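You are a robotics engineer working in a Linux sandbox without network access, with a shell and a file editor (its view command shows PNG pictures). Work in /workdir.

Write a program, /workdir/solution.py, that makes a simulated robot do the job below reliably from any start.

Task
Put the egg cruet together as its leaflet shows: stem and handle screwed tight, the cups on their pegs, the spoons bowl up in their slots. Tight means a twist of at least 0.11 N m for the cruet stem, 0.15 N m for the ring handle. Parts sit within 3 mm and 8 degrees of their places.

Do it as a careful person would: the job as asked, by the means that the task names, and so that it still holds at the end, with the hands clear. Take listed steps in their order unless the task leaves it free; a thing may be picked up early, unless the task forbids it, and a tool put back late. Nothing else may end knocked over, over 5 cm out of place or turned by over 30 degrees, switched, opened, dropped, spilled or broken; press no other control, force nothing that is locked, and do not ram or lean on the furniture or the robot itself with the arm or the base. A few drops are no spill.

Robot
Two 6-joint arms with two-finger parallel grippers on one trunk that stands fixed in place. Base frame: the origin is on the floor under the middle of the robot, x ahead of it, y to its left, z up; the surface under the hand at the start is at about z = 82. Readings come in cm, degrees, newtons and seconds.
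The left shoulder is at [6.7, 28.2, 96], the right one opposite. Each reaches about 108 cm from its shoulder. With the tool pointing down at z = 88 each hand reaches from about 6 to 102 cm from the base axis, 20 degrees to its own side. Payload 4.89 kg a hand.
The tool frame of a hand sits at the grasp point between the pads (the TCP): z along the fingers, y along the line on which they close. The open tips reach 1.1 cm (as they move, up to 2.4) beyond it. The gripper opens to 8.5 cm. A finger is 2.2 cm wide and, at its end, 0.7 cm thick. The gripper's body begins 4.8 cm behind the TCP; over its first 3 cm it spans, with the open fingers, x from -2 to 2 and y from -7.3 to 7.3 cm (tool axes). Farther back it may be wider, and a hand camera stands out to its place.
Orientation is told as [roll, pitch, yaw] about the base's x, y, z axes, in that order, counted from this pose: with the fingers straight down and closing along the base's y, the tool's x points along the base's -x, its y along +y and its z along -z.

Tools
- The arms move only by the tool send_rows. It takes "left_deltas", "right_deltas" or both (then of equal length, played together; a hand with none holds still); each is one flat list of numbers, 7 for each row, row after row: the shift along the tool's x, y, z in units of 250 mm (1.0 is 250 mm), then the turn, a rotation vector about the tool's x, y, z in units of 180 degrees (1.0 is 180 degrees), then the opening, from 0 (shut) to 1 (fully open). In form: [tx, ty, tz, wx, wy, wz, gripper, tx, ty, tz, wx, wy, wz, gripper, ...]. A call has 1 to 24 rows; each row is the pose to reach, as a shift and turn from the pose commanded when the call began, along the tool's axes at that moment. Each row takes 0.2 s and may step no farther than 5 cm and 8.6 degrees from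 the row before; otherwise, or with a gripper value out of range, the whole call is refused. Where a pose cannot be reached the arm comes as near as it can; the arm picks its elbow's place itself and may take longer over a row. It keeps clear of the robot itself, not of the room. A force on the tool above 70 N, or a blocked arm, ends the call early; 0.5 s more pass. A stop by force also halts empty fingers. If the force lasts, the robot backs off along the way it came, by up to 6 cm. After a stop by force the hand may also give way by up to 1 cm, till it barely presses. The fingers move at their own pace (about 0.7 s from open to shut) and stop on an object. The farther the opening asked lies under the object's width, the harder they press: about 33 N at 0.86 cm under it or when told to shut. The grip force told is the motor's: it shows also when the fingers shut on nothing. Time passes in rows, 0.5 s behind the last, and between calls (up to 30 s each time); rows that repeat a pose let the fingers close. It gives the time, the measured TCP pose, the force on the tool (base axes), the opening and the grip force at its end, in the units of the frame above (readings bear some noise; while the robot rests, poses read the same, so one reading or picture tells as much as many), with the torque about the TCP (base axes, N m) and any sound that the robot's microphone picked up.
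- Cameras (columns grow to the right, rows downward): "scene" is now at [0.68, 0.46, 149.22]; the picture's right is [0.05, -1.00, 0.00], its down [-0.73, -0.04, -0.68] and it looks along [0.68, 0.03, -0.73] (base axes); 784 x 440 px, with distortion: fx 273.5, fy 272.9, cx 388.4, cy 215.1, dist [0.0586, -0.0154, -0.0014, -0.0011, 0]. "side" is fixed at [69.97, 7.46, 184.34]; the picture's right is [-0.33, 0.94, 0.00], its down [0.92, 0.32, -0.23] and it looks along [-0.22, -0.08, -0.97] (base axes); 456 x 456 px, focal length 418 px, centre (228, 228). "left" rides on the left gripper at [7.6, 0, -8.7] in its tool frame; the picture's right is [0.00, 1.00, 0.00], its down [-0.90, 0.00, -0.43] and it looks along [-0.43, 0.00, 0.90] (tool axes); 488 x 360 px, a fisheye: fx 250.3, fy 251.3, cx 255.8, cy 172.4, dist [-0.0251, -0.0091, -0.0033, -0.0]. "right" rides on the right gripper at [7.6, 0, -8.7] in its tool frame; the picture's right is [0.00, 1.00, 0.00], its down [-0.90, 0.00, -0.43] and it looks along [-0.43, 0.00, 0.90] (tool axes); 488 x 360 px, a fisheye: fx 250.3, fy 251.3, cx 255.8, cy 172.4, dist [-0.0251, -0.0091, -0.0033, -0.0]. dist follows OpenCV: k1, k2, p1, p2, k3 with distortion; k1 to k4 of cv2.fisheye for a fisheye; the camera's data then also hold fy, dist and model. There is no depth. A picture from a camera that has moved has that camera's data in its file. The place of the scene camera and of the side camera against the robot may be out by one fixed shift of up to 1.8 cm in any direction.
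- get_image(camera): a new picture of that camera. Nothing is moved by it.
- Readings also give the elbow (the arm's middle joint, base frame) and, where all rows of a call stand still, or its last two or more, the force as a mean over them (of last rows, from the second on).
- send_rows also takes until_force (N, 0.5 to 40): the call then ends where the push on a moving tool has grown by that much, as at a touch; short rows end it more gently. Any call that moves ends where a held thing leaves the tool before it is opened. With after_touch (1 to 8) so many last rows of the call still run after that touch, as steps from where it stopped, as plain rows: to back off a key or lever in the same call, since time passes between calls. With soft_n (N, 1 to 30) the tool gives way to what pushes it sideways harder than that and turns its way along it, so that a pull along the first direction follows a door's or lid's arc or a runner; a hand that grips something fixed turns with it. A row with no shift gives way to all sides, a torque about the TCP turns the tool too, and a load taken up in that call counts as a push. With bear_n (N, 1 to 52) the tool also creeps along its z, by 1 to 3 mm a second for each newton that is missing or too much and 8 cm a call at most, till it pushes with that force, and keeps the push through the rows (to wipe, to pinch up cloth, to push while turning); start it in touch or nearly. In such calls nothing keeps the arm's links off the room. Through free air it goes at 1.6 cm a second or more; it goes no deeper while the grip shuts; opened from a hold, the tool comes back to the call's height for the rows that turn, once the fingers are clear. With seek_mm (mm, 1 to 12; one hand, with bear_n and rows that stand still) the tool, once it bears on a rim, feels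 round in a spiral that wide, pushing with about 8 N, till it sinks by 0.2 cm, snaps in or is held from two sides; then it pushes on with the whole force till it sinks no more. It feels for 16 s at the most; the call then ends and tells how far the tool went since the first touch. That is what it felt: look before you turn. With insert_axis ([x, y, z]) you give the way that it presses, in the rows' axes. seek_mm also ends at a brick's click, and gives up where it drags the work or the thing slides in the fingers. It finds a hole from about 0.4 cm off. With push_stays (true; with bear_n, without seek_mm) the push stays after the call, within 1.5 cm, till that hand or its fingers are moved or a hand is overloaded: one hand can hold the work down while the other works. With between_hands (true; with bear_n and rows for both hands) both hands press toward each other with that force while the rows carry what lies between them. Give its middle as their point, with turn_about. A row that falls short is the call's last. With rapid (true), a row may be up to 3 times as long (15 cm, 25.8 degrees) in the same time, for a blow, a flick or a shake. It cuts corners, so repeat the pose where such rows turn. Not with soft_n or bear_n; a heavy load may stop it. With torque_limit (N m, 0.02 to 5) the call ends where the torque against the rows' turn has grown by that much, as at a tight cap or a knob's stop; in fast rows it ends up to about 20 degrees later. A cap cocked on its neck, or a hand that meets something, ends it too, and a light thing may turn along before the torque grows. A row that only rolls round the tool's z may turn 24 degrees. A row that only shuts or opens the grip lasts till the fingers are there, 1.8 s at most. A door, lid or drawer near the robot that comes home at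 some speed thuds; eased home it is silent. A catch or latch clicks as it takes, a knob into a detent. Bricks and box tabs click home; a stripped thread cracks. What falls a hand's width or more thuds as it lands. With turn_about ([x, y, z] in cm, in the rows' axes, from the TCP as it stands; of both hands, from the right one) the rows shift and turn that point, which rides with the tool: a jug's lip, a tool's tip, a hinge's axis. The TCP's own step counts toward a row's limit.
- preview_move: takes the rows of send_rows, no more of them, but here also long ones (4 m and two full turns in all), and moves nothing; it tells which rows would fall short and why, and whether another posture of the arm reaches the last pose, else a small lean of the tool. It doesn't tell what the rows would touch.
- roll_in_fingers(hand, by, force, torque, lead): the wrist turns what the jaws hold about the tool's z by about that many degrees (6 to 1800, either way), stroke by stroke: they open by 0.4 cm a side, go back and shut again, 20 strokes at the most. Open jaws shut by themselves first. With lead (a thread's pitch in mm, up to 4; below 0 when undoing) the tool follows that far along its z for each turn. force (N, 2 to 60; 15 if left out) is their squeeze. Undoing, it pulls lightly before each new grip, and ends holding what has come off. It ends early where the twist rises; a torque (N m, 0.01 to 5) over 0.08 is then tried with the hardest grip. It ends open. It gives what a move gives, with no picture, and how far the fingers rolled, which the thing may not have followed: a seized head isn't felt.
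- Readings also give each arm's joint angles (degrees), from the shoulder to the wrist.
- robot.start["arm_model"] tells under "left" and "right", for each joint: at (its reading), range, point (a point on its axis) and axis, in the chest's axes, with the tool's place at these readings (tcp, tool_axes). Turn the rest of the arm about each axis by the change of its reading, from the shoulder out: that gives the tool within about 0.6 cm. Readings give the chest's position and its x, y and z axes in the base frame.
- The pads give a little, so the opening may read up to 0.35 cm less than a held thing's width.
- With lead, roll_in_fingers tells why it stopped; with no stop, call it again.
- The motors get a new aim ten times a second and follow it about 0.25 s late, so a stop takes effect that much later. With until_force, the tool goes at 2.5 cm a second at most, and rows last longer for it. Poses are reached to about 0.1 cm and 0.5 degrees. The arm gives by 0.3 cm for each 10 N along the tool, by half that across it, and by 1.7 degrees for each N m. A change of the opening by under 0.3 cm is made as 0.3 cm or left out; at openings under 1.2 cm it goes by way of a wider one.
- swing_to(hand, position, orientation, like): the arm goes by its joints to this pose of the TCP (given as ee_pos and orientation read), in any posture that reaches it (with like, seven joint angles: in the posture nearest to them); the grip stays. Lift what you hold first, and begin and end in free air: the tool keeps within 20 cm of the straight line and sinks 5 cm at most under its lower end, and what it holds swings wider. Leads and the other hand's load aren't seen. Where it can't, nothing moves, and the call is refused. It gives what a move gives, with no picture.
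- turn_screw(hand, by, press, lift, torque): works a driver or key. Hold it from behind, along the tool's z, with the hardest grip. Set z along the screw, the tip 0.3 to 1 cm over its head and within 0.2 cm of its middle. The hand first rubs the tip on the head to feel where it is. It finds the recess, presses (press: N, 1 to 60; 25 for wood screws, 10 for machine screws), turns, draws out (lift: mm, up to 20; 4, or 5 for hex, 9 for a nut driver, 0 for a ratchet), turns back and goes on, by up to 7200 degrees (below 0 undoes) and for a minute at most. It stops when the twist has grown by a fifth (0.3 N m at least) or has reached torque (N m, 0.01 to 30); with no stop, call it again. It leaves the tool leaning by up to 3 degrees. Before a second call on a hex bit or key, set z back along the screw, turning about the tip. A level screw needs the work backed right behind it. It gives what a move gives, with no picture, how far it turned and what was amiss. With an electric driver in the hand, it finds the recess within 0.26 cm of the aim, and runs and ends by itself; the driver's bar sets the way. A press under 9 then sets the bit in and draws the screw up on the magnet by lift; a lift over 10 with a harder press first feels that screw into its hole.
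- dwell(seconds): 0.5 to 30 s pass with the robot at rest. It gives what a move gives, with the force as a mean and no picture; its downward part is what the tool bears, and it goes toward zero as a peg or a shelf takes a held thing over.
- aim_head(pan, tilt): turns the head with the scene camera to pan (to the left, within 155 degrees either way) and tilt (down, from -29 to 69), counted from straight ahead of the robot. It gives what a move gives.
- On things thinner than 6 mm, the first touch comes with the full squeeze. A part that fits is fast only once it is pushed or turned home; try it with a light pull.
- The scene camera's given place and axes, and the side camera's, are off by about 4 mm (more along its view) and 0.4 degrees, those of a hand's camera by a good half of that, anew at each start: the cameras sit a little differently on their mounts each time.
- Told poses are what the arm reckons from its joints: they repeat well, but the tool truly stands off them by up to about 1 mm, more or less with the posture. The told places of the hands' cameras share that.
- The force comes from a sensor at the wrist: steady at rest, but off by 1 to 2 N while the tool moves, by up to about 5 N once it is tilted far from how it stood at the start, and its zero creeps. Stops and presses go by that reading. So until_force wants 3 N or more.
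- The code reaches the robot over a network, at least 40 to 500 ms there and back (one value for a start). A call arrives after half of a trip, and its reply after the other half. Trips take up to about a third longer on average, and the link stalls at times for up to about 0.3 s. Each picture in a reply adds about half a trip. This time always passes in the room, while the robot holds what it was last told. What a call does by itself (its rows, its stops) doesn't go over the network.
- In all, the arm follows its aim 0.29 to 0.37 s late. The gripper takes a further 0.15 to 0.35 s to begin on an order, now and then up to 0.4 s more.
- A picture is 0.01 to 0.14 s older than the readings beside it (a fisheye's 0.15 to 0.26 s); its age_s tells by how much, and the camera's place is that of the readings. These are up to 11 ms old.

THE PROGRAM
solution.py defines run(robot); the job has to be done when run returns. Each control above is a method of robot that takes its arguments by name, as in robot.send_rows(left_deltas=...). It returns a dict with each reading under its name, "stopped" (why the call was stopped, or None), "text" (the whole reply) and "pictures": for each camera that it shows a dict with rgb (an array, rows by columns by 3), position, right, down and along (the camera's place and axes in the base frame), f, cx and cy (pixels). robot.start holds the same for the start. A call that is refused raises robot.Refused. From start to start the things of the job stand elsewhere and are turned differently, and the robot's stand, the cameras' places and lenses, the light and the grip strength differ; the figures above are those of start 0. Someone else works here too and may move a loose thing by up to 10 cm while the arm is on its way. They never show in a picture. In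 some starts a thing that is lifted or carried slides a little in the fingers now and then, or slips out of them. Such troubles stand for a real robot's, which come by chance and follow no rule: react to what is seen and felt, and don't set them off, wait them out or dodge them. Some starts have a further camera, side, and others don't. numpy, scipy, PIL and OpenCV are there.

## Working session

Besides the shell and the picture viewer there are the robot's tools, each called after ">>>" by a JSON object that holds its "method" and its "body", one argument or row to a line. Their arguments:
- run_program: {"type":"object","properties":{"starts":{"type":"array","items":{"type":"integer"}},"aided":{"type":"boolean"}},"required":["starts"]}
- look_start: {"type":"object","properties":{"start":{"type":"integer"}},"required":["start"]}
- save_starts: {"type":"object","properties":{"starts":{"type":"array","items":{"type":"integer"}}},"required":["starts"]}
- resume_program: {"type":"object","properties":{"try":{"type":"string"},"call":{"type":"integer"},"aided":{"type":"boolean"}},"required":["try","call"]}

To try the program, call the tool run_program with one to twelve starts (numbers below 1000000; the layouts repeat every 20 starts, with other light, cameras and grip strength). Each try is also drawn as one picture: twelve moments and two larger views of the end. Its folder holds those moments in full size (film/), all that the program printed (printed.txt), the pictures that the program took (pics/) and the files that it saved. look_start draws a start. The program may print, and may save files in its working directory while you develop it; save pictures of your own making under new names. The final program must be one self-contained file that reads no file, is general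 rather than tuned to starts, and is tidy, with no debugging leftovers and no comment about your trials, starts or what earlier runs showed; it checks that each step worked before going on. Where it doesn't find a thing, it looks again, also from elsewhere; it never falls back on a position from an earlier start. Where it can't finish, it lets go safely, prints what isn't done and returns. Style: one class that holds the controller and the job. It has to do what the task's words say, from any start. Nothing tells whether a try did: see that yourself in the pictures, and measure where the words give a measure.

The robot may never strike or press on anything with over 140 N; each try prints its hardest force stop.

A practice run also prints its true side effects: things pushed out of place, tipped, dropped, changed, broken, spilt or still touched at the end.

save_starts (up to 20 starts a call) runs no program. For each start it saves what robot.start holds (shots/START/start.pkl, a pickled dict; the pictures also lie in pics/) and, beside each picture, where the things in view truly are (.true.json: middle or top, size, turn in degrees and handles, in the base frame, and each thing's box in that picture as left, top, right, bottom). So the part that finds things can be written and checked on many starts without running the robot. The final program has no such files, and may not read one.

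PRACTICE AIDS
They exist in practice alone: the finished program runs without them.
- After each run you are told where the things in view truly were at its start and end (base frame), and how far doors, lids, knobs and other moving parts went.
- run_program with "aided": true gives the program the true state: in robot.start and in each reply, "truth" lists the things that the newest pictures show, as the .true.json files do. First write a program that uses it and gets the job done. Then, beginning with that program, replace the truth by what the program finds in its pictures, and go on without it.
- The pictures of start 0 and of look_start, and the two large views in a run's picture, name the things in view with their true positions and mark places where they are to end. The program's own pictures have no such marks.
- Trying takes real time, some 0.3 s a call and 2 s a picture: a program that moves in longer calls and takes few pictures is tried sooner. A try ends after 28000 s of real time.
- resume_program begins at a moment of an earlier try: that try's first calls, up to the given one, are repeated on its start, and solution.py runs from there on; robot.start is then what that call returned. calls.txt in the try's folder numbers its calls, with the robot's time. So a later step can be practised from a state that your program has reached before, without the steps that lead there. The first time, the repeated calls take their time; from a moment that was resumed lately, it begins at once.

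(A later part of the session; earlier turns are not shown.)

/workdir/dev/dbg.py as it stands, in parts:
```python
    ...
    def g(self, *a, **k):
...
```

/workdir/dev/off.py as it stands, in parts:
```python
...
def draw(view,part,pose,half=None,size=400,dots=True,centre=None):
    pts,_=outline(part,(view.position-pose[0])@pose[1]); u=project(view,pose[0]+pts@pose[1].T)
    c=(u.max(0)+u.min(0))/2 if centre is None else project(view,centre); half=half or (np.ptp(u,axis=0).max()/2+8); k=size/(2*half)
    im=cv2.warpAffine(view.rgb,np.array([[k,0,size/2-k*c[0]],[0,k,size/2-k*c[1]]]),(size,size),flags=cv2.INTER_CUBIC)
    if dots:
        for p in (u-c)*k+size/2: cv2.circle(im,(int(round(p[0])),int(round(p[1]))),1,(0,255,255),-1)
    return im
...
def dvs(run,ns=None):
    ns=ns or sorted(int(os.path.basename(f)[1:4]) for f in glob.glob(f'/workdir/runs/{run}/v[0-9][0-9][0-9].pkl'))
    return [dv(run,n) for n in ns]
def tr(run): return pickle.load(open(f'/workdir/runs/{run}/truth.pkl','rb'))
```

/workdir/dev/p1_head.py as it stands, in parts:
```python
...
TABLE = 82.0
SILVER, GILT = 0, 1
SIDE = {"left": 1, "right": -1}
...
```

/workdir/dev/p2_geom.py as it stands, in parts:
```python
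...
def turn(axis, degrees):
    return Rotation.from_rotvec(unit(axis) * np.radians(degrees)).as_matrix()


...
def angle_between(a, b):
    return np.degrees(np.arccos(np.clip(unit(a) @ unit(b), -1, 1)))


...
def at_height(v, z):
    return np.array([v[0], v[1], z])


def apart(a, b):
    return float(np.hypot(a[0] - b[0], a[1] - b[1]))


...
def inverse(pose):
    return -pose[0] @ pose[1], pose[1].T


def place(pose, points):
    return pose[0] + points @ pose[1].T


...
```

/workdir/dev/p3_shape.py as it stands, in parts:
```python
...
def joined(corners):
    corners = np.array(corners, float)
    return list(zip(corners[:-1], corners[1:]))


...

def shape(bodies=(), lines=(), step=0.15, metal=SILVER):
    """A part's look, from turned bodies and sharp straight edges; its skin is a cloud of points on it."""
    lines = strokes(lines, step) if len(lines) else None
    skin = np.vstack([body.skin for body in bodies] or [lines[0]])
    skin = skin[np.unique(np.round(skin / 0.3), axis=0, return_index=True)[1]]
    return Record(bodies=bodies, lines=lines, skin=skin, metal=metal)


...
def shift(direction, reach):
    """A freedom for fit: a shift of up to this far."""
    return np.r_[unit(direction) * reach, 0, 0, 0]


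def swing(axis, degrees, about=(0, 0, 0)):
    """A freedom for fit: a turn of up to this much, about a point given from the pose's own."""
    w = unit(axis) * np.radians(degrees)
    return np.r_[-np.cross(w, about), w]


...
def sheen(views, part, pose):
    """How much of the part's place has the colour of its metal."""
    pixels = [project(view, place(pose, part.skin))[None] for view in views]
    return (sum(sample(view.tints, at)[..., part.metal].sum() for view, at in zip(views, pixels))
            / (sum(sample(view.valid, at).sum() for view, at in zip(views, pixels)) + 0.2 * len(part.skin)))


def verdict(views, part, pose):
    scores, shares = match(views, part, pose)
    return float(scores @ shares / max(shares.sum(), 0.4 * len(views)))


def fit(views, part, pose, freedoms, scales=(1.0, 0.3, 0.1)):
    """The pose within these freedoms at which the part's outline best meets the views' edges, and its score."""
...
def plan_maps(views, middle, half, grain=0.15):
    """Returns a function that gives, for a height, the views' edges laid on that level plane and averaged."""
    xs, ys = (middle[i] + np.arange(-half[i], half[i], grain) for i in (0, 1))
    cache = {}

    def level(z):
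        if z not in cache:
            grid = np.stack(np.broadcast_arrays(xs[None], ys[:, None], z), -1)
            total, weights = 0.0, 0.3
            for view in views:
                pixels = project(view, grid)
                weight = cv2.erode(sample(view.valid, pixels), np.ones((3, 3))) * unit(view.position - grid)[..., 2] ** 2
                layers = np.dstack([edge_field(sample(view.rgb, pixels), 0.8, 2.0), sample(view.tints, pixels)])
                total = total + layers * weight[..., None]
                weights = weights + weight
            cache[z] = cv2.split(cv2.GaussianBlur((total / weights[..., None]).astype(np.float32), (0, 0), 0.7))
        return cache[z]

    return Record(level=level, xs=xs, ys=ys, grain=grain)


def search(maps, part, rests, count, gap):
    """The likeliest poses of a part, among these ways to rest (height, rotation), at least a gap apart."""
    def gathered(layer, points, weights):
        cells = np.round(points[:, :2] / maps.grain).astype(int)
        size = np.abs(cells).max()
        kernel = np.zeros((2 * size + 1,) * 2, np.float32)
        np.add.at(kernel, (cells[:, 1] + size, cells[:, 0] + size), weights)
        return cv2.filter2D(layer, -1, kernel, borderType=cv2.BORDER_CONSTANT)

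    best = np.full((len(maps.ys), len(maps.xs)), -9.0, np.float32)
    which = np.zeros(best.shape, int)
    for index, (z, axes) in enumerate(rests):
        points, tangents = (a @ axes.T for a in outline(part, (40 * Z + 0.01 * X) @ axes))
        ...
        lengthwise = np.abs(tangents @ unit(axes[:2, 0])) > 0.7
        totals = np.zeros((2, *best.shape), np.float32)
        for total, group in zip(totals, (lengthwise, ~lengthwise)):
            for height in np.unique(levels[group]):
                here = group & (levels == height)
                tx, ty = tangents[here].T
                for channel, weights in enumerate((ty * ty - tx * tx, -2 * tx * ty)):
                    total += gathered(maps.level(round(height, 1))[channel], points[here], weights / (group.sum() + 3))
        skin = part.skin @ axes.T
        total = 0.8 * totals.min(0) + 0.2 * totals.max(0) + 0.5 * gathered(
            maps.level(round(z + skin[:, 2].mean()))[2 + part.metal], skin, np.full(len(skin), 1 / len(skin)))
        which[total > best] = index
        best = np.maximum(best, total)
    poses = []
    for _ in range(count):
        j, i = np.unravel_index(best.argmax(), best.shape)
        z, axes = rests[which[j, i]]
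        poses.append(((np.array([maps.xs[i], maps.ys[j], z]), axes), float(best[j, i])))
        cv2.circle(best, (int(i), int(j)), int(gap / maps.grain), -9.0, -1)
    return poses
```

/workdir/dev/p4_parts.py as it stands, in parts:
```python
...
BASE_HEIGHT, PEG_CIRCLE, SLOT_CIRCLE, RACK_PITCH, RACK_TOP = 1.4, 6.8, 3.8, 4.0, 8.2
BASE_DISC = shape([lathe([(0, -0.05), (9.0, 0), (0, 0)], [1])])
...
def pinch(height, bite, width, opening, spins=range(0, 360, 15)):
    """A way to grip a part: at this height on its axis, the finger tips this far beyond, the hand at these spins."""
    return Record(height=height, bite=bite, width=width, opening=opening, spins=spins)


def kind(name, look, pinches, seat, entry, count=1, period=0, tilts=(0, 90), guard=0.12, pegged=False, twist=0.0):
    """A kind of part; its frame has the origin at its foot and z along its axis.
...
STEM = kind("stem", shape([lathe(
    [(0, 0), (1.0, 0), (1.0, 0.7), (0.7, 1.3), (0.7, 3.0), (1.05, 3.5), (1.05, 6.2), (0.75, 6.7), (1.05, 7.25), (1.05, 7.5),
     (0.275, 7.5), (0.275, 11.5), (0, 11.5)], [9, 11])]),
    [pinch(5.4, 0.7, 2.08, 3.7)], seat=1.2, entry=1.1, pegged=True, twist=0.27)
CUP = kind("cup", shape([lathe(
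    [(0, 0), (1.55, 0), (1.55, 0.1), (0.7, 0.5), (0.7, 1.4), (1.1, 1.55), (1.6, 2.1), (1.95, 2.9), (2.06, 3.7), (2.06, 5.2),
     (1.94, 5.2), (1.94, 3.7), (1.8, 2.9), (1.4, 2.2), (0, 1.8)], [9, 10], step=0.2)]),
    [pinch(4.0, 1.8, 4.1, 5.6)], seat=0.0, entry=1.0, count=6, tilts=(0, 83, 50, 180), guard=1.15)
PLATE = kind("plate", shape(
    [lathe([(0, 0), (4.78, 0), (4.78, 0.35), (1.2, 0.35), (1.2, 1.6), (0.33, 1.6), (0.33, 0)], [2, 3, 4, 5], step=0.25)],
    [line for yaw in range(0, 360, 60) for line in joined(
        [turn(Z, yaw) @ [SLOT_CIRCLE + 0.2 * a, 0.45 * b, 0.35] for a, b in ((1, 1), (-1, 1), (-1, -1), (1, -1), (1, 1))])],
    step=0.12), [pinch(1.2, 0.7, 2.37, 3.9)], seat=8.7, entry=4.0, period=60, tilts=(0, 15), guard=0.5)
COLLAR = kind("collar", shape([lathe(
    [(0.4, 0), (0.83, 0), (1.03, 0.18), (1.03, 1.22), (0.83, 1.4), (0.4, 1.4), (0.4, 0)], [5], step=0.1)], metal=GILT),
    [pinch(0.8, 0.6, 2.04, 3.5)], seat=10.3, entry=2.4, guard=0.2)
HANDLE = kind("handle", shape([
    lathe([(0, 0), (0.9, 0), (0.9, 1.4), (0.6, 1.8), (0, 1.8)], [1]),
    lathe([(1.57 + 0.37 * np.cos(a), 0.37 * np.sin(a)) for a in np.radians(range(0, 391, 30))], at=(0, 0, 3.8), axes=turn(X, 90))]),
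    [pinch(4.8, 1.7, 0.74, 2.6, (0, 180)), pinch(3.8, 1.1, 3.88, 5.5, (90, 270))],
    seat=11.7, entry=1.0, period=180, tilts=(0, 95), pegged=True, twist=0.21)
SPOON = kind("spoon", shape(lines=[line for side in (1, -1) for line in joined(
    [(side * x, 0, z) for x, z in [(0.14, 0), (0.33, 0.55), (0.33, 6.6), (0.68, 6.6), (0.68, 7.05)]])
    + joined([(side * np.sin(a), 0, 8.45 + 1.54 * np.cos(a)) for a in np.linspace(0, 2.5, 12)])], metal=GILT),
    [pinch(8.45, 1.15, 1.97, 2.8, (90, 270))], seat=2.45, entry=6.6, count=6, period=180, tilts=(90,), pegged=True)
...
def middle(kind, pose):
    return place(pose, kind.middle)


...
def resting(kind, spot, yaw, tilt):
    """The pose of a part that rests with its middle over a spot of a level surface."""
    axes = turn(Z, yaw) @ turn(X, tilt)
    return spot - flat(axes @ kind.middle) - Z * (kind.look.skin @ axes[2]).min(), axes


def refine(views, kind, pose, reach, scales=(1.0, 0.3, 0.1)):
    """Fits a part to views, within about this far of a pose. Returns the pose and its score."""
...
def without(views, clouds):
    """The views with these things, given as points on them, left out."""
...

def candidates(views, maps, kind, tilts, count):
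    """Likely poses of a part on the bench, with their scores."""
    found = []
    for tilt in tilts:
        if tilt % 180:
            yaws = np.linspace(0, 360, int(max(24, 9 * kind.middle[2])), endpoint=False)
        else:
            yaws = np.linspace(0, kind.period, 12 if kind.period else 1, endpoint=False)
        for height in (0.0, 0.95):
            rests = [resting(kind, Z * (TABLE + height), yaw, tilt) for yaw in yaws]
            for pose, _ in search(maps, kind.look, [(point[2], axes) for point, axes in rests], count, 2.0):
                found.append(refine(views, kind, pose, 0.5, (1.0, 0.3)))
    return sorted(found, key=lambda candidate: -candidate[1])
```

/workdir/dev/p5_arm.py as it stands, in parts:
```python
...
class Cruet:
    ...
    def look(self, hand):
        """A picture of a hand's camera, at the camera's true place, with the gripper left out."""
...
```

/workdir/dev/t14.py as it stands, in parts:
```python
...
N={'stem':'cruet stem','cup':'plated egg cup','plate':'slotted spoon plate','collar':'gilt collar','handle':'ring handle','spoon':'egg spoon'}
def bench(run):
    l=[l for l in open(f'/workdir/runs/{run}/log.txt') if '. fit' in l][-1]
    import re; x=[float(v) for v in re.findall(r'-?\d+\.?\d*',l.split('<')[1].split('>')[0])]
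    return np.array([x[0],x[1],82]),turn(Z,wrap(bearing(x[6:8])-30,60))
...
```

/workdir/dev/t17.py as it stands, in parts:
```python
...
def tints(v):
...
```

View /workdir/v/a.png

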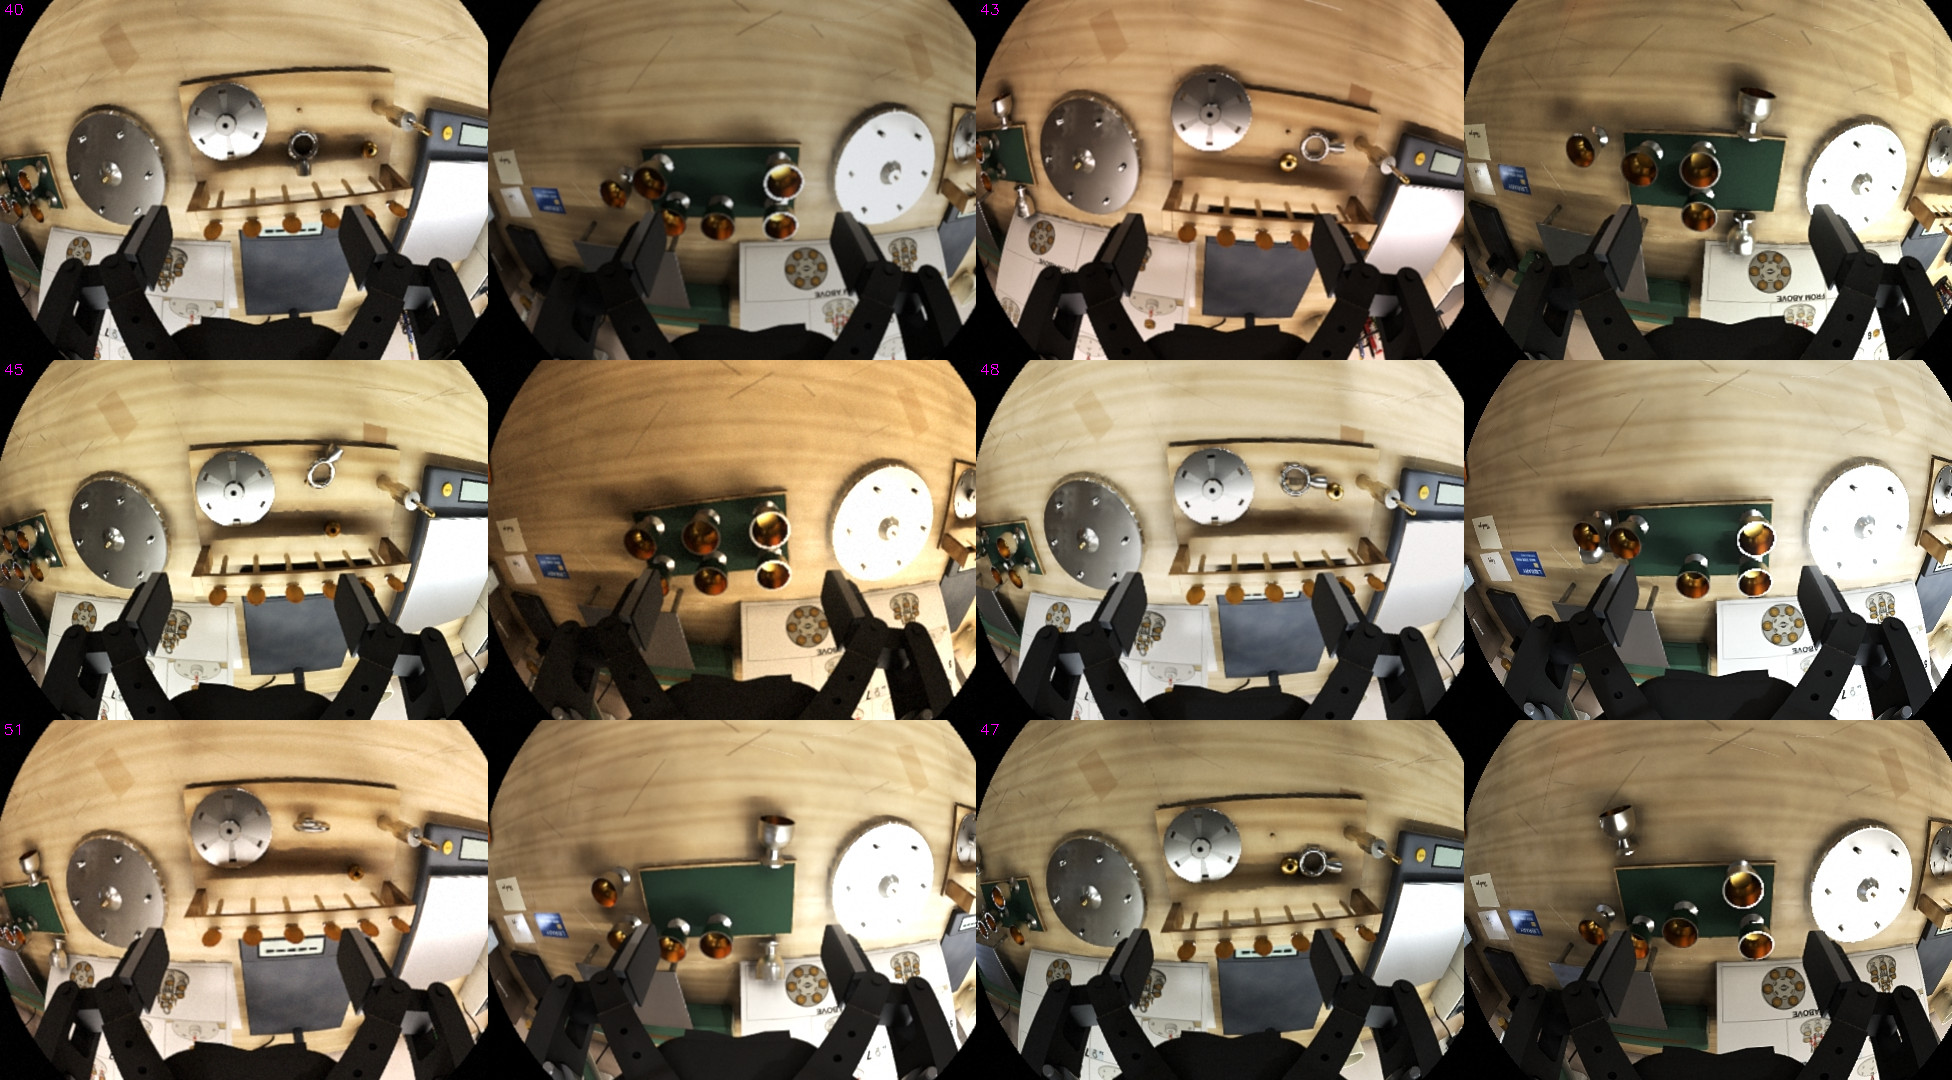

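```bash
cd /workdir/dev; python3 - <<'E'
import re
s=open('p3_shape.py').read()
old=s[s.index("        skin = part.skin @ axes.T\n"):s.index("        which[total > best] = index")]
new='''        total = 0.8 * totals.min(0) + 0.2 * totals.max(0)
        skin = part.skin @ axes.T
        levels = np.round((skin[:, 2] + z) / 1.2) * 1.2
        for height in np.unique(levels) if colour else ():
            total += gathered(maps.level(round(height, 1))[2 + part.metal], skin[levels == height], colour / len(skin))
'''
s=s.replace(old,new).replace("def search(maps, part, rests, count, gap):","def search(maps, part, rests, count, gap, colour=0.0):")
s=s.replace('at least a gap apart."""','at least a gap apart.\n\n    Its metal\'s colour counts this much beside its edges.\n    """')
open('p3_shape.py','w').write(s)
s=open('p4_parts.py').read()
s=s[:s.index("def candidates(")]+'''def colour_weight(kind, tilt):
    """How much a part's colour counts beside its edges: gilt is rare here, and lying parts show weak edges."""
    return 0.5 if kind.look.metal == GILT or tilt > 20 else 0.0


def likeness(views, kind, pose):
    colour = colour_weight(kind, angle_between(pose[1][:, 2], Z))
    return verdict(views, kind.look, pose) + colour * min(sheen(views, kind.look, pose), 0.4)


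def candidates(views, maps, kind, tilt, heights, count):
    """Likely poses of a part that rests at this tilt and one of these heights."""
    if tilt % 180:
        yaws = np.linspace(0, 360, int(max(24, 9 * kind.middle[2])), endpoint=False)
    else:
        yaws = np.linspace(0, kind.period, 12 if kind.period else 1, endpoint=False)
    found = []
    for height in heights:
        rests = [resting(kind, Z * (TABLE + height), yaw, tilt) for yaw in yaws]
        for pose in search(maps, kind.look, [(point[2], axes) for point, axes in rests], count, 2.0, colour_weight(kind, tilt)):
            found.append(refine(views, kind, pose, 0.5, (1.0, 0.3))[0])
    return found
'''
open('p4_parts.py','w').write(s)
s=open('p3_shape.py').read()
s=s.replace("poses.append(((np.array([maps.xs[i], maps.ys[j], z]), axes), float(best[j, i])))","poses.append((np.array([maps.xs[i], maps.ys[j], z]), axes))")
open('p3_shape.py','w').write(s)
E
cat > t18.py <<'E'
from t14 import *
def inside(B,k,pose):
    x,y,_=place(inverse(B),middle(k,pose)); return x<12.5 and abs(y)<45
def show(k,pose,T,sc,V):
    tt=min((t_ for t_ in T if t_['name']==N[k.name]),key=lambda t_:np.linalg.norm(middle(k,pose)-t_['centre'])); d=np.linalg.norm(middle(k,pose)-tt['centre'])
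    tilt=angle_between(pose[1][:,2],Z)
    return '%.2f%s'%(sc,'[%.2f%s]'%(d,' t%d/%d'%(tilt,tt['tilt']) if tilt>1 or tt['tilt'] else '') if d<1 else '(t%d,%d,%d)'%(tilt,*place(inverse(B),middle(k,pose))[:2]))
for s in map(int,sys.argv[1:]):
    run=f'014_start{s}'; A=dvs(run); T=tr(run); B=bench(run)
    for hand,V,kinds in (('left',A[-12:-6],((PLATE,0),(STEM,0),(SPOON,0),(COLLAR,0),(HANDLE,0),(HANDLE,95))),('right',A[-6:],((CUP,0),(CUP,83),(CUP,50)))):
        mid=place(B,np.array([-1.,27*SIDE[hand],0]))
        V=without(V,[place((B[0]+1.4*Z,B[1]),BASE_DISC.skin)]); have={}
        for k,tilt in kinds:
            t=time.time(); miss=k.count-have.get(k.name,0)
            if not miss: continue
            maps=plan_maps(V,mid,(18,20)); C=[p for p in candidates(V,maps,k,tilt,(1.6,) if k is SPOON else (0,0.95),miss+2) if inside(B,k,p)]; out=[]
            for i in range(miss+1):
                if not C: break
                sc=[likeness(V,k,p) for p in C]; j=int(np.argmax(sc)); pose=C.pop(j)
                out.append(show(k,pose,T,sc[j],V))
                C=[p for p in C if apart(middle(k,p),middle(k,pose))>1.8]
                if sc[j]<0.42: break
                if i<miss: have[k.name]=have.get(k.name,0)+1; V=without(V,[place(pose,k.look.skin)])
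            print(s,k.name+str(tilt),' '.join(out[3 if k is CUP and not tilt else 0:]),'%.0fs'%(time.time()-t))
E
cat > go.sh <<'E'
export OMP_NUM_THREADS=1 OPENBLAS_NUM_THREADS=1
(python3 $1 40 41 42 43 44 45 > /tmp/a.txt & python3 $1 46 47 48 49 50 51 > /tmp/b.txt; wait); cat /tmp/a.txt /tmp/b.txt | sort -k2,2 -s | grep -E "$2"
E
time bash go.sh t18.py .
```

```text
40 collar0 0.55[0.14] 0.50(t0,-3,26) 1s
41 collar0 0.70[0.17] 0.40(t0,9,34) 1s
42 collar0 0.83[0.18] 0.38(t0,8,34) 1s
43 collar0 0.83[0.15] 0.41(t0,8,34) 1s
44 collar0 0.71[0.11] 0.57(t0,0,36) 1s
45 collar0 0.61[0.12] 0.36(t0,-7,29) 1s
46 collar0 0.74[0.20] 0.45(t0,-2,30) 1s
47 collar0 0.77[0.24] 0.38(t0,9,34) 1s
48 collar0 0.74[0.17] 0.36(t0,7,34) 1s
49 collar0 0.79[0.14] 0.32(t0,7,33) 1s
50 collar0 0.65[0.13] 0.41(t0,8,34) 1s
51 collar0 0.75[0.17] 0.43(t0,8,29) 1s
40 cup0 0.67[0.15] 0.65[0.26] 0.61[0.23] 0.22(t0,8,-33) 1s
41 cup0 0.64[0.15] 0.23(t0,7,-33) 1s
42 cup0 0.65[0.16] 0.65[0.15] 0.24(t0,8,-33) 1s
43 cup0 0.67[0.27] 0.19(t0,11,-13) 1s
44 cup0 0.68[0.23] 0.68[0.25] 0.66[0.08] 0.14(t0,11,-13) 1s
45 cup0 0.67[0.22] 0.63[0.03] 0.63[0.22] 0.10(t0,9,-33) 1s
46 cup0 0.66[0.20] 0.69[0.25] 0.17(t0,10,-32) 1s
47 cup0 0.71[0.10] 0.69[0.07] 0.18(t0,-10,-31) 1s
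48 cup0 0.71[0.18] 0.66[0.08] 0.23(t0,8,-33) 1s
49 cup0 0.71[0.20] 0.66[0.05] 0.23(t0,7,-33) 1s
50 cup0 0.74[0.17] 0.72[0.11] 0.20(t0,-10,-25) 1s
51 cup0 0.62[0.11] 0.19(t0,9,-18) 1s
41 cup50 0.36(t61,12,-12) 4s
43 cup50 0.40(t54,12,-12) 4s
46 cup50  4s
47 cup50 0.41(t58,12,-10) 4s
48 cup50  5s
51 cup50 0.39(t49,11,-15) 4s
41 cup83 0.44[0.11 t83/83] 0.39(t89,-7,-29) 5s
42 cup83 0.46[0.15 t81/82] 5s
43 cup83 0.57[0.11 t81/82] 0.37(t76,12,-12) 5s
46 cup83  5s
47 cup83  5s
48 cup83  5s
49 cup83 0.42[0.19 t86/83] 5s
50 cup83 0.52[0.09 t82/83] 6s
51 cup83 0.54[0.15 t82/83] 0.37(t77,12,-12) 5s
40 handle0 0.10(t0,0,27) 2s
41 handle0 0.20(t0,-6,29) 2s
42 handle0 0.54[0.09] 0.10(t0,-9,41) 2s
43 handle0 0.16(t0,-5,30) 2s
44 handle0 0.28(t0,0,36) 2s
45 handle0 0.21(t0,-7,29) 3s
46 handle0 0.22(t0,1,16) 2s
47 handle0 0.12(t0,-5,31) 2s
48 handle0 0.16(t0,1,16) 2s
49 handle0 0.63[0.15] 0.07(t0,1,39) 2s
50 handle0 0.60[0.09] 0.27(t0,0,13) 2s
51 handle0 0.55[0.18] 0.14(t0,0,36) 2s
40 handle95 0.67[0.11 t95/98] 0.46(t99,8,29) 4s
41 handle95 0.64[0.38 t99/98] 0.40(t95,8,23) 3s
43 handle95 0.68[0.32 t97/98] 0.02(t84,-5,30) 3s
44 handle95 0.74[0.18 t98/98] 3s
45 handle95 0.57[0.27 t86/90] 4s
46 handle95 0.67[0.18 t95/98] 3s
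47 handle95 0.72[0.25 t97/98] 4s
48 handle95 0.63[0.23 t87/89] 0.13(t96,-6,27) 3s
40 plate0 0.73[0.15] 0.14(t0,-9,16) 2s
41 plate0 0.67[0.06] 0.19(t0,-4,32) 1s
42 plate0 0.69[0.11] 0.17(t0,-7,38) 1s
43 plate0 0.62[0.12] 0.22(t0,-9,17) 1s
44 plate0 0.66[0.09] 0.07(t0,-7,30) 2s
45 plate0 0.70[0.16] 0.17(t0,-7,31) 1s
46 plate0 0.64[0.11] 0.12(t0,-7,27) 2s
47 plate0 0.70[0.09] 0.17(t0,-9,15) 1s
48 plate0 0.74[0.08] 0.15(t0,-7,31) 1s
49 plate0 0.72[0.13] 0.17(t0,-8,17) 2s
50 plate0 0.68[0.08] 0.13(t0,-10,9) 1s
51 plate0 0.68[0.15] 0.15(t0,-9,16) 1s
40 spoon0 0.53[0.16] 0.49[0.17] 0.47[0.22] 0.46[0.21] 0.14(t0,3,29) 1s
41 spoon0 0.54[0.18] 0.44[0.15] 0.34[0.28] 1s
42 spoon0 0.51[0.16] 0.51[0.22] 0.37[0.27] 1s
43 spoon0 0.55[0.28] 0.47[0.16] 0.45[0.26] 0.43[0.27] 0.15(t0,-3,27) 1s
44 spoon0 0.53[0.23] 0.44[0.23] 0.42[0.23] 1s
45 spoon0 0.59[0.23] 0.54[0.19] 0.42[0.27] 1s
46 spoon0 0.48[0.29] 0.41[0.22] 1s
47 spoon0 0.48[0.19] 0.30[0.36] 1s
48 spoon0 0.56[0.21] 0.44[0.17] 0.38[0.20] 1s
49 spoon0 0.48[0.18] 0.47[0.26] 0.43[0.16] 0.18(t0,-1,31) 1s
50 spoon0 0.48[0.28] 0.47[0.25] 0.23(t0,-2,29) 1s
51 spoon0 0.51[0.24] 0.43[0.26] 0.20(t0,-2,33) 1s
40 stem0 0.64[0.08] 0.21(t0,0,39) 1s
41 stem0 0.63[0.09] 0.19(t0,1,26) 1s
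42 stem0 0.66[0.06] 0.22(t0,2,14) 1s
43 stem0 0.63[0.11] 0.22(t0,2,39) 1s
44 stem0 0.61[0.06] 0.20(t0,2,30) 1s
45 stem0 0.66[0.06] 0.21(t0,2,39) 1s
46 stem0 0.64[0.12] 0.24(t0,2,39) 1s
47 stem0 0.67[0.11] 0.20(t0,0,34) 1s
48 stem0 0.66[0.13] 0.26(t0,1,39) 1s
49 stem0 0.65[0.12] 0.21(t0,-7,24) 1s
50 stem0 0.65[0.11] 0.28(t0,0,13) 1s
51 stem0 0.61[0.10] 0.20(t0,0,39) 1s
real	1m47.827s
user	3m15.062s
sys	0m1.455s
```

```bash
cd /workdir/dev; python3 - <<'E'
s=open('p3_shape.py').read()
s=s.replace("    return Record(level=level, xs=xs, ys=ys, grain=grain)","    return Record(level=level, xs=xs, ys=ys, grain=grain, barred=np.zeros((len(ys), len(xs)), bool))")
s=s.replace("    poses = []\n    for _ in range(count):","    best[maps.barred] = -9.0\n    poses = []\n    for _ in range(count):")
open('p3_shape.py','w').write(s)
s=open('p4_parts.py').read()
a=s.index('SPOON = kind('); b=s.index('KINDS =')
s=s[:a]+'''SPOON_EDGES = np.array([line for side in (1, -1) for line in joined(
    [(side * x, 0, z) for x, z in [(0.14, 0), (0.33, 0.55), (0.33, 6.6), (0.68, 6.6), (0.68, 7.05)]])
    + joined([(side * np.sin(a), 0, 8.45 + 1.54 * np.cos(a)) for a in np.linspace(0, 2.5, 12)])])
SPOON = kind("spoon", shape(lines=SPOON_EDGES, metal=GILT), [pinch(8.45, 1.15, 1.97, 2.8, (90, 270))],
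             seat=2.45, entry=6.6, count=6, period=180, tilts=(90,), pegged=True)
RACK_SLOTS = np.outer(np.arange(-2.5, 3), RACK_PITCH * X)
SPOON_ROW = shape(lines=np.vstack([SPOON_EDGES + slot for slot in RACK_SLOTS]), step=0.3, metal=GILT)
'''+s[b:]
open('p4_parts.py','w').write(s)
s=open('t18.py').read()
s=s.replace("(SPOON,0),","").replace("maps=plan_maps(V,mid,(18,20));","maps=plan_maps(V,mid,(18,20)); g=place(inverse(B),np.stack(np.broadcast_arrays(maps.xs[None],maps.ys[:,None],0),-1)); maps.barred=(g[...,0]>(12.5 if tilt==0 else 12.5))|(np.abs(g[...,1])>45)|(np.hypot(g[...,0],g[...,1])<9);")
s=s.replace("have={}\n","""have={}
        if hand=='left':
            t=time.time(); maps=plan_maps(V,mid,(18,20))
            C=search(maps,SPOON_ROW,[(TABLE+1.6,B[1]@turn(Z,90+a)) for a in range(-12,13,2)],4,2.0,3.0)
            C=[fit(V,SPOON_ROW,p,[shift(X,.7),shift(Y,.7),shift(Z,.15),swing(Z,2)]) for p in C]; C.sort(key=lambda c:-c[1]-sheen(V,SPOON_ROW,c[0])); R=C[0][0]
            sp=np.array([t_['centre'] for t_ in T if t_['name']=='egg spoon'])
            print(s,'rack',['%.2f+%.2f'%(c[1],sheen(V,SPOON_ROW,c[0])) for c in C],R[0][2].round(2),np.round([min(apart(p,q) for q in sp) for p in place(R,RACK_SLOTS)],2),'%.0fs'%(time.time()-t))
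            V=without(V,[place((p,R[1]),SPOON.look.skin) for p in place(R,RACK_SLOTS)])
""")
open('t18.py','w').write(s)
E
time bash go.sh t18.py 'rack|cup[58]|collar'
```

```text
40 collar0 0.55[0.14] 0.50(t0,-3,26) 1s
41 collar0 0.70[0.17] 0.40(t0,9,34) 1s
42 collar0 0.83[0.18] 0.38(t0,8,34) 1s
43 collar0 0.83[0.15] 0.33(t0,8,22) 1s
44 collar0 0.71[0.11] 0.57(t0,0,36) 1s
45 collar0 0.61[0.12] 0.36(t0,-7,29) 1s
46 collar0 0.74[0.20] 0.45(t0,-2,30) 1s
47 collar0 0.77[0.24] 0.38(t0,9,34) 1s
48 collar0 0.74[0.17] 0.34(t0,8,29) 1s
49 collar0 0.79[0.14] 0.37(t0,9,34) 1s
50 collar0 0.65[0.13] 0.42(t0,8,29) 1s
51 collar0 0.75[0.17] 0.43(t0,8,29) 1s
47 cup50 0.41(t58,12,-10) 4s
51 cup50 0.39(t49,11,-15) 4s
41 cup83 0.44[0.11 t83/83] 0.43[0.11 t82/83] 5s
42 cup83 0.46[0.15 t81/82] 5s
43 cup83 0.57[0.11 t81/82] 0.43(t89,12,-14) 0.36(t76,12,-12) 6s
46 cup83 0.42[0.18 t82/83] 5s
47 cup83 0.31(t81,-8,-31) 5s
48 cup83 0.59[0.06 t84/83] 6s
49 cup83 0.42[0.19 t86/83] 5s
50 cup83 0.52[0.09 t82/83] 5s
51 cup83 0.54[0.15 t82/83] 0.37(t77,12,-12) 4s
40 rack ['0.57+0.03', '0.15+0.11', '0.10+0.13', '0.07+0.12'] 83.5 [0.12 0.12 0.13 0.15 0.16 0.16] 2s
41 rack ['0.27+0.08', '0.15+0.09', '0.11+0.12', '0.10+0.11'] 83.51 [4.05 0.36 0.18 0.14 0.33 0.52] 2s
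42 rack ['0.56+0.03', '0.13+0.11', '0.11+0.12', '0.08+0.13'] 83.54 [0.18 0.2  0.14 0.19 0.21 0.15] 2s
43 rack ['0.41+0.05', '0.30+0.09', '0.29+0.09', '0.09+0.12'] 83.48 [0.27 0.14 0.09 0.1  0.1  4.07] 2s
44 rack ['0.28+0.09', '0.28+0.07', '0.20+0.08', '0.07+0.11'] 83.51 [0.28 0.08 0.24 0.46 0.67 0.88] 2s
45 rack ['0.57+0.05', '0.48+0.05', '0.18+0.10', '0.08+0.12'] 83.42 [0.15 0.16 0.18 0.19 0.21 0.17] 2s
46 rack ['0.14+0.12', '0.11+0.10', '0.11+0.10', '0.10+0.09'] 83.61 [1.3 1.3 1.3 1.4 1.4 1.4] 2s
47 rack ['0.57+0.02', '0.10+0.12', '0.09+0.11', '0.08+0.11'] 83.5 [0.22 0.15 0.19 0.23 0.16 0.2 ] 2s
48 rack ['0.62+0.02', '0.10+0.12', '0.10+0.10', '0.08+0.10'] 83.51 [0.15 0.12 0.18 0.15 0.13 0.19] 2s
49 rack ['0.29+0.08', '0.28+0.06', '0.27+0.07', '0.10+0.11'] 83.42 [4.22 0.23 0.16 0.23 0.27 0.25] 2s
50 rack ['0.53+0.03', '0.48+0.03', '0.21+0.09', '0.09+0.12'] 83.5 [0.2  0.21 0.22 0.14 0.15 0.17] 2s
51 rack ['0.55+0.04', '0.49+0.05', '0.40+0.07', '0.15+0.12'] 83.52 [0.19 0.19 0.2  0.2  0.2  0.22] 2s
real	1m42.603s
user	3m4.623s
sys	0m1.206s
```

```bash
cd /workdir/dev; cat > /tmp/tt.py <<'E'
import sys; sys.path.insert(0,'/workdir/dev')
from t14 import *
ims=[]
for s in (40,46):
    run=f'014_start{s}'; A=dvs(run); T=tr(run); B=bench(run); V=A[-12:-6]
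    sp=sorted([t for t in T if t['name']=='egg spoon'],key=lambda t:t['centre'][1])[2]
    pose=(at_height(sp['centre'],83.55),turn(Z,sp['yaw']))
    row=[];row2=[]
    for v in V:
        row.append(draw(v,SPOON.look,pose,half=70,size=300,dots=True))
        w=Record(**{**vars(v),'rgb':(np.dstack([v.tints[...,1]]*3)*255).astype(np.uint8)})
        row2.append(draw(w,SPOON.look,pose,half=70,size=300,dots=False))
    ims+=[np.hstack(row),np.hstack(row2)]
cv2.imwrite('/workdir/v/a.png',cv2.cvtColor(np.vstack(ims),cv2.COLOR_RGB2BGR))
E
python3 /tmp/tt.py
```

```text
(no output)
```

View /workdir/v/a.png

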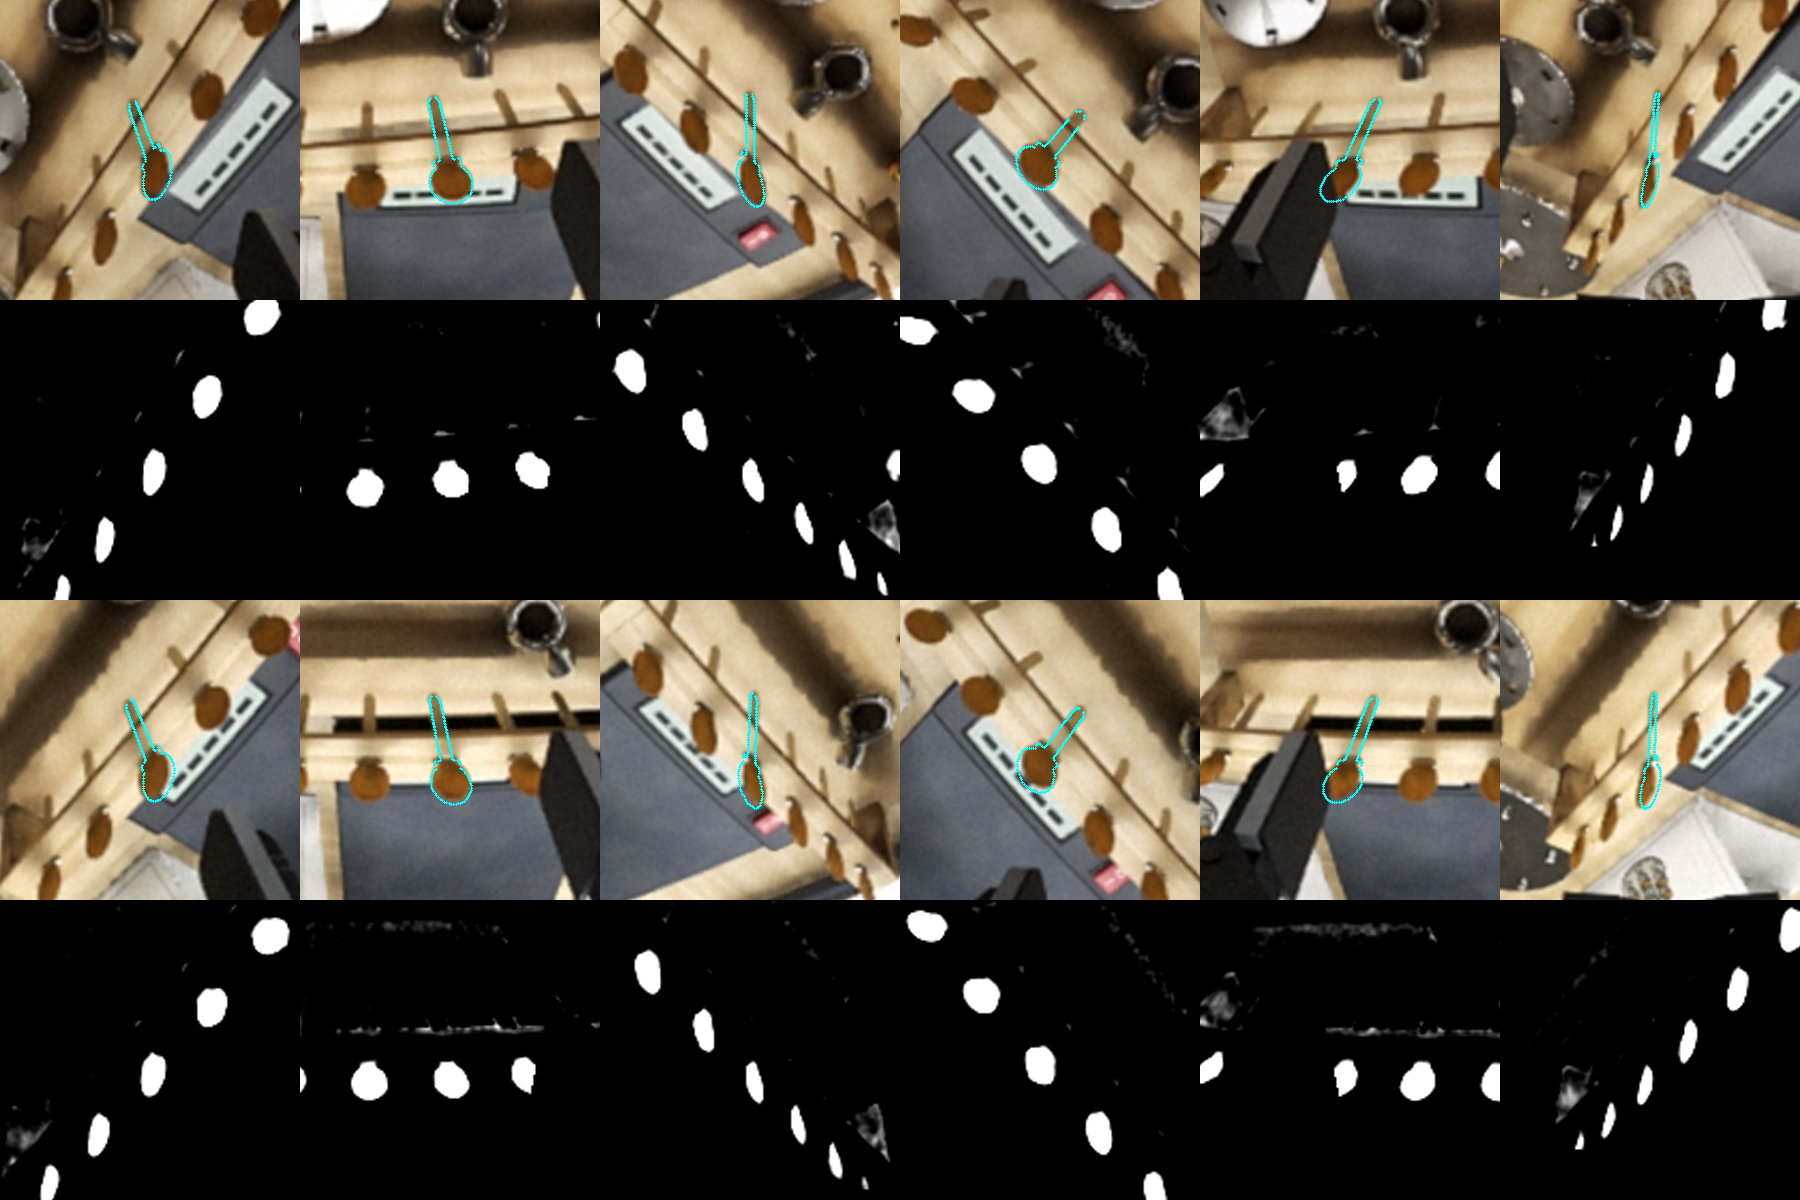

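```bash
cd /workdir/dev; python3 - <<'E'
s=open('p3_shape.py').read()
s=s.replace('''def shape(bodies=(), lines=(), step=0.15, metal=SILVER):
    """A part's look, from turned bodies and sharp straight edges; its skin is a cloud of points on it."""''','''def shape(bodies=(), lines=(), step=0.15, metal=SILVER, patch=None):
    """A part's look, from turned bodies and sharp straight edges.

    Its skin is a cloud of points on it; its patch are the points that have the colour of its metal.
    """''')
s=s.replace("skin=skin, metal=metal)","skin=skin, metal=metal, patch=skin if patch is None else patch)")
s=s.replace("place(pose, part.skin))[None] for view in views]","place(pose, part.patch))[None] for view in views]").replace("0.2 * len(part.skin)","0.2 * len(part.patch)")
s=s.replace('''        skin = part.skin @ axes.T
        levels = np.round((skin[:, 2] + z) / 1.2) * 1.2
''','''        patch = part.patch @ axes.T
        levels = np.round((patch[:, 2] + z) / 0.6) * 0.6
''').replace("skin[levels == height], colour / len(skin))","patch[levels == height], colour / len(patch))")
open('p3_shape.py','w').write(s)
s=open('p4_parts.py').read()
s=s.replace('SPOON = kind("spoon", shape(lines=SPOON_EDGES, metal=GILT), [pinch','''SPOON_BOWL = np.array([(x, 0, z) for x in (-0.45, 0, 0.45) for z in (7.9, 8.45, 9.0)])
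SPOON = kind("spoon", shape(lines=SPOON_EDGES, metal=GILT, patch=SPOON_BOWL), [pinch''')
s=s.replace("step=0.3, metal=GILT)","step=0.3, metal=GILT,\n                  patch=np.vstack([SPOON_BOWL + slot for slot in RACK_SLOTS]))")
open('p4_parts.py','w').write(s)
s=open('t18.py').read()
s=s.replace("((PLATE,0),(STEM,0),(COLLAR,0),(HANDLE,0),(HANDLE,95))","((SPOON,0),)").replace(",('right',A[-6:],((CUP,0),(CUP,83),(CUP,50)))",",").replace("            V=without(V,[place((p,R[1]),SPOON.look.skin) for p in place(R,RACK_SLOTS)])\n","")
open('t19.py','w').write(s)
E
time bash go.sh t19.py 'rack|spoon'
```

```text
40 rack ['0.57+0.95', '0.49+0.84', '0.45+0.80', '0.46+0.75'] 83.51 [0.15 0.14 0.14 0.15 0.15 0.14] 1s
41 rack ['0.56+0.94', '0.51+0.87', '0.49+0.83', '0.45+0.80'] 83.54 [0.17 0.22 0.15 0.17 0.19 0.21] 1s
42 rack ['0.56+0.96', '0.48+0.83', '0.47+0.82', '0.43+0.74'] 83.57 [0.19 0.21 0.16 0.21 0.23 0.17] 1s
43 rack ['0.60+0.94', '0.52+0.82', '0.47+0.79', '0.47+0.74'] 83.48 [0.16 0.11 0.07 0.12 0.12 0.16] 2s
44 rack ['0.60+0.94', '0.53+0.81', '0.48+0.79', '0.48+0.73'] 83.54 [0.16 0.18 0.1  0.12 0.15 0.16] 1s
45 rack ['0.60+0.94', '0.51+0.83', '0.50+0.81', '0.48+0.74'] 83.48 [0.11 0.12 0.13 0.14 0.14 0.13] 1s
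46 rack ['0.62+0.94', '0.53+0.82', '0.50+0.80', '0.49+0.74'] 83.48 [0.14 0.18 0.22 0.17 0.21 0.26] 2s
47 rack ['0.56+0.95', '0.49+0.85', '0.46+0.81', '0.46+0.78'] 83.51 [0.24 0.17 0.2  0.23 0.16 0.19] 1s
48 rack ['0.61+0.93', '0.53+0.83', '0.52+0.80', '0.49+0.75'] 83.58 [0.16 0.14 0.21 0.18 0.15 0.22] 1s
49 rack ['0.60+0.95', '0.52+0.82', '0.50+0.81', '0.49+0.74'] 83.53 [0.13 0.13 0.18 0.15 0.16 0.2 ] 1s
50 rack ['0.53+0.95', '0.48+0.90', '0.48+0.89', '0.42+0.80'] 83.54 [0.2  0.22 0.23 0.14 0.16 0.17] 1s
51 rack ['0.55+0.95', '0.49+0.87', '0.47+0.83', '0.44+0.79'] 83.51 [0.19 0.19 0.2  0.2  0.2  0.21] 1s
40 spoon0 0.73[0.16] 0.70[0.18] 0.68[0.17] 0.67[0.18] 0.61[0.19] 0.60[0.21] 0.17(t0,-8,44) 1s
41 spoon0 0.74[0.18] 0.71[0.22] 0.67[0.17] 0.67[0.21] 0.65[0.16] 0.63[0.22] 0.18(t0,-8,44) 1s
42 spoon0 0.71[0.22] 0.69[0.20] 0.69[0.16] 0.67[0.23] 0.57[0.17] 0.55[0.19] 0.17(t0,-8,41) 1s
43 spoon0 0.78[0.19] 0.76[0.22] 0.71[0.18] 0.71[0.17] 0.66[0.16] 0.65[0.21] 0.08(t0,-4,29) 1s
44 spoon0 0.81[0.18] 0.79[0.20] 0.70[0.16] 0.69[0.18] 0.68[0.12] 0.62[0.21] 0.12(t0,-1,24) 1s
45 spoon0 0.78[0.23] 0.75[0.19] 0.73[0.19] 0.72[0.20] 0.69[0.22] 0.56[0.25] 0.15(t0,-4,32) 1s
46 spoon0 0.78[0.23] 0.78[0.21] 0.71[0.22] 0.67[0.29] 0.58[0.23] 0.53[0.28] 0.11(t0,-9,44) 1s
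47 spoon0 0.68[0.27] 0.67[0.19] 0.67[0.22] 0.64[0.25] 0.58[0.22] 0.56[0.24] 0.14(t0,-5,26) 1s
48 spoon0 0.77[0.15] 0.77[0.17] 0.74[0.20] 0.73[0.16] 0.70[0.19] 0.66[0.21] 0.09(t0,-11,32) 1s
49 spoon0 0.73[0.24] 0.72[0.16] 0.71[0.19] 0.70[0.20] 0.65[0.18] 0.51[0.15] 0.10(t0,-4,28) 1s
50 spoon0 0.67[0.24] 0.66[0.23] 0.64[0.27] 0.63[0.19] 0.62[0.17] 0.53[0.19] 0.13(t0,-6,29) 1s
51 spoon0 0.71[0.25] 0.68[0.23] 0.68[0.24] 0.67[0.22] 0.64[0.24] 0.59[0.22] 0.19(t0,-1,15) 1s
real	0m15.842s
user	0m30.279s
sys	0m1.002s
```

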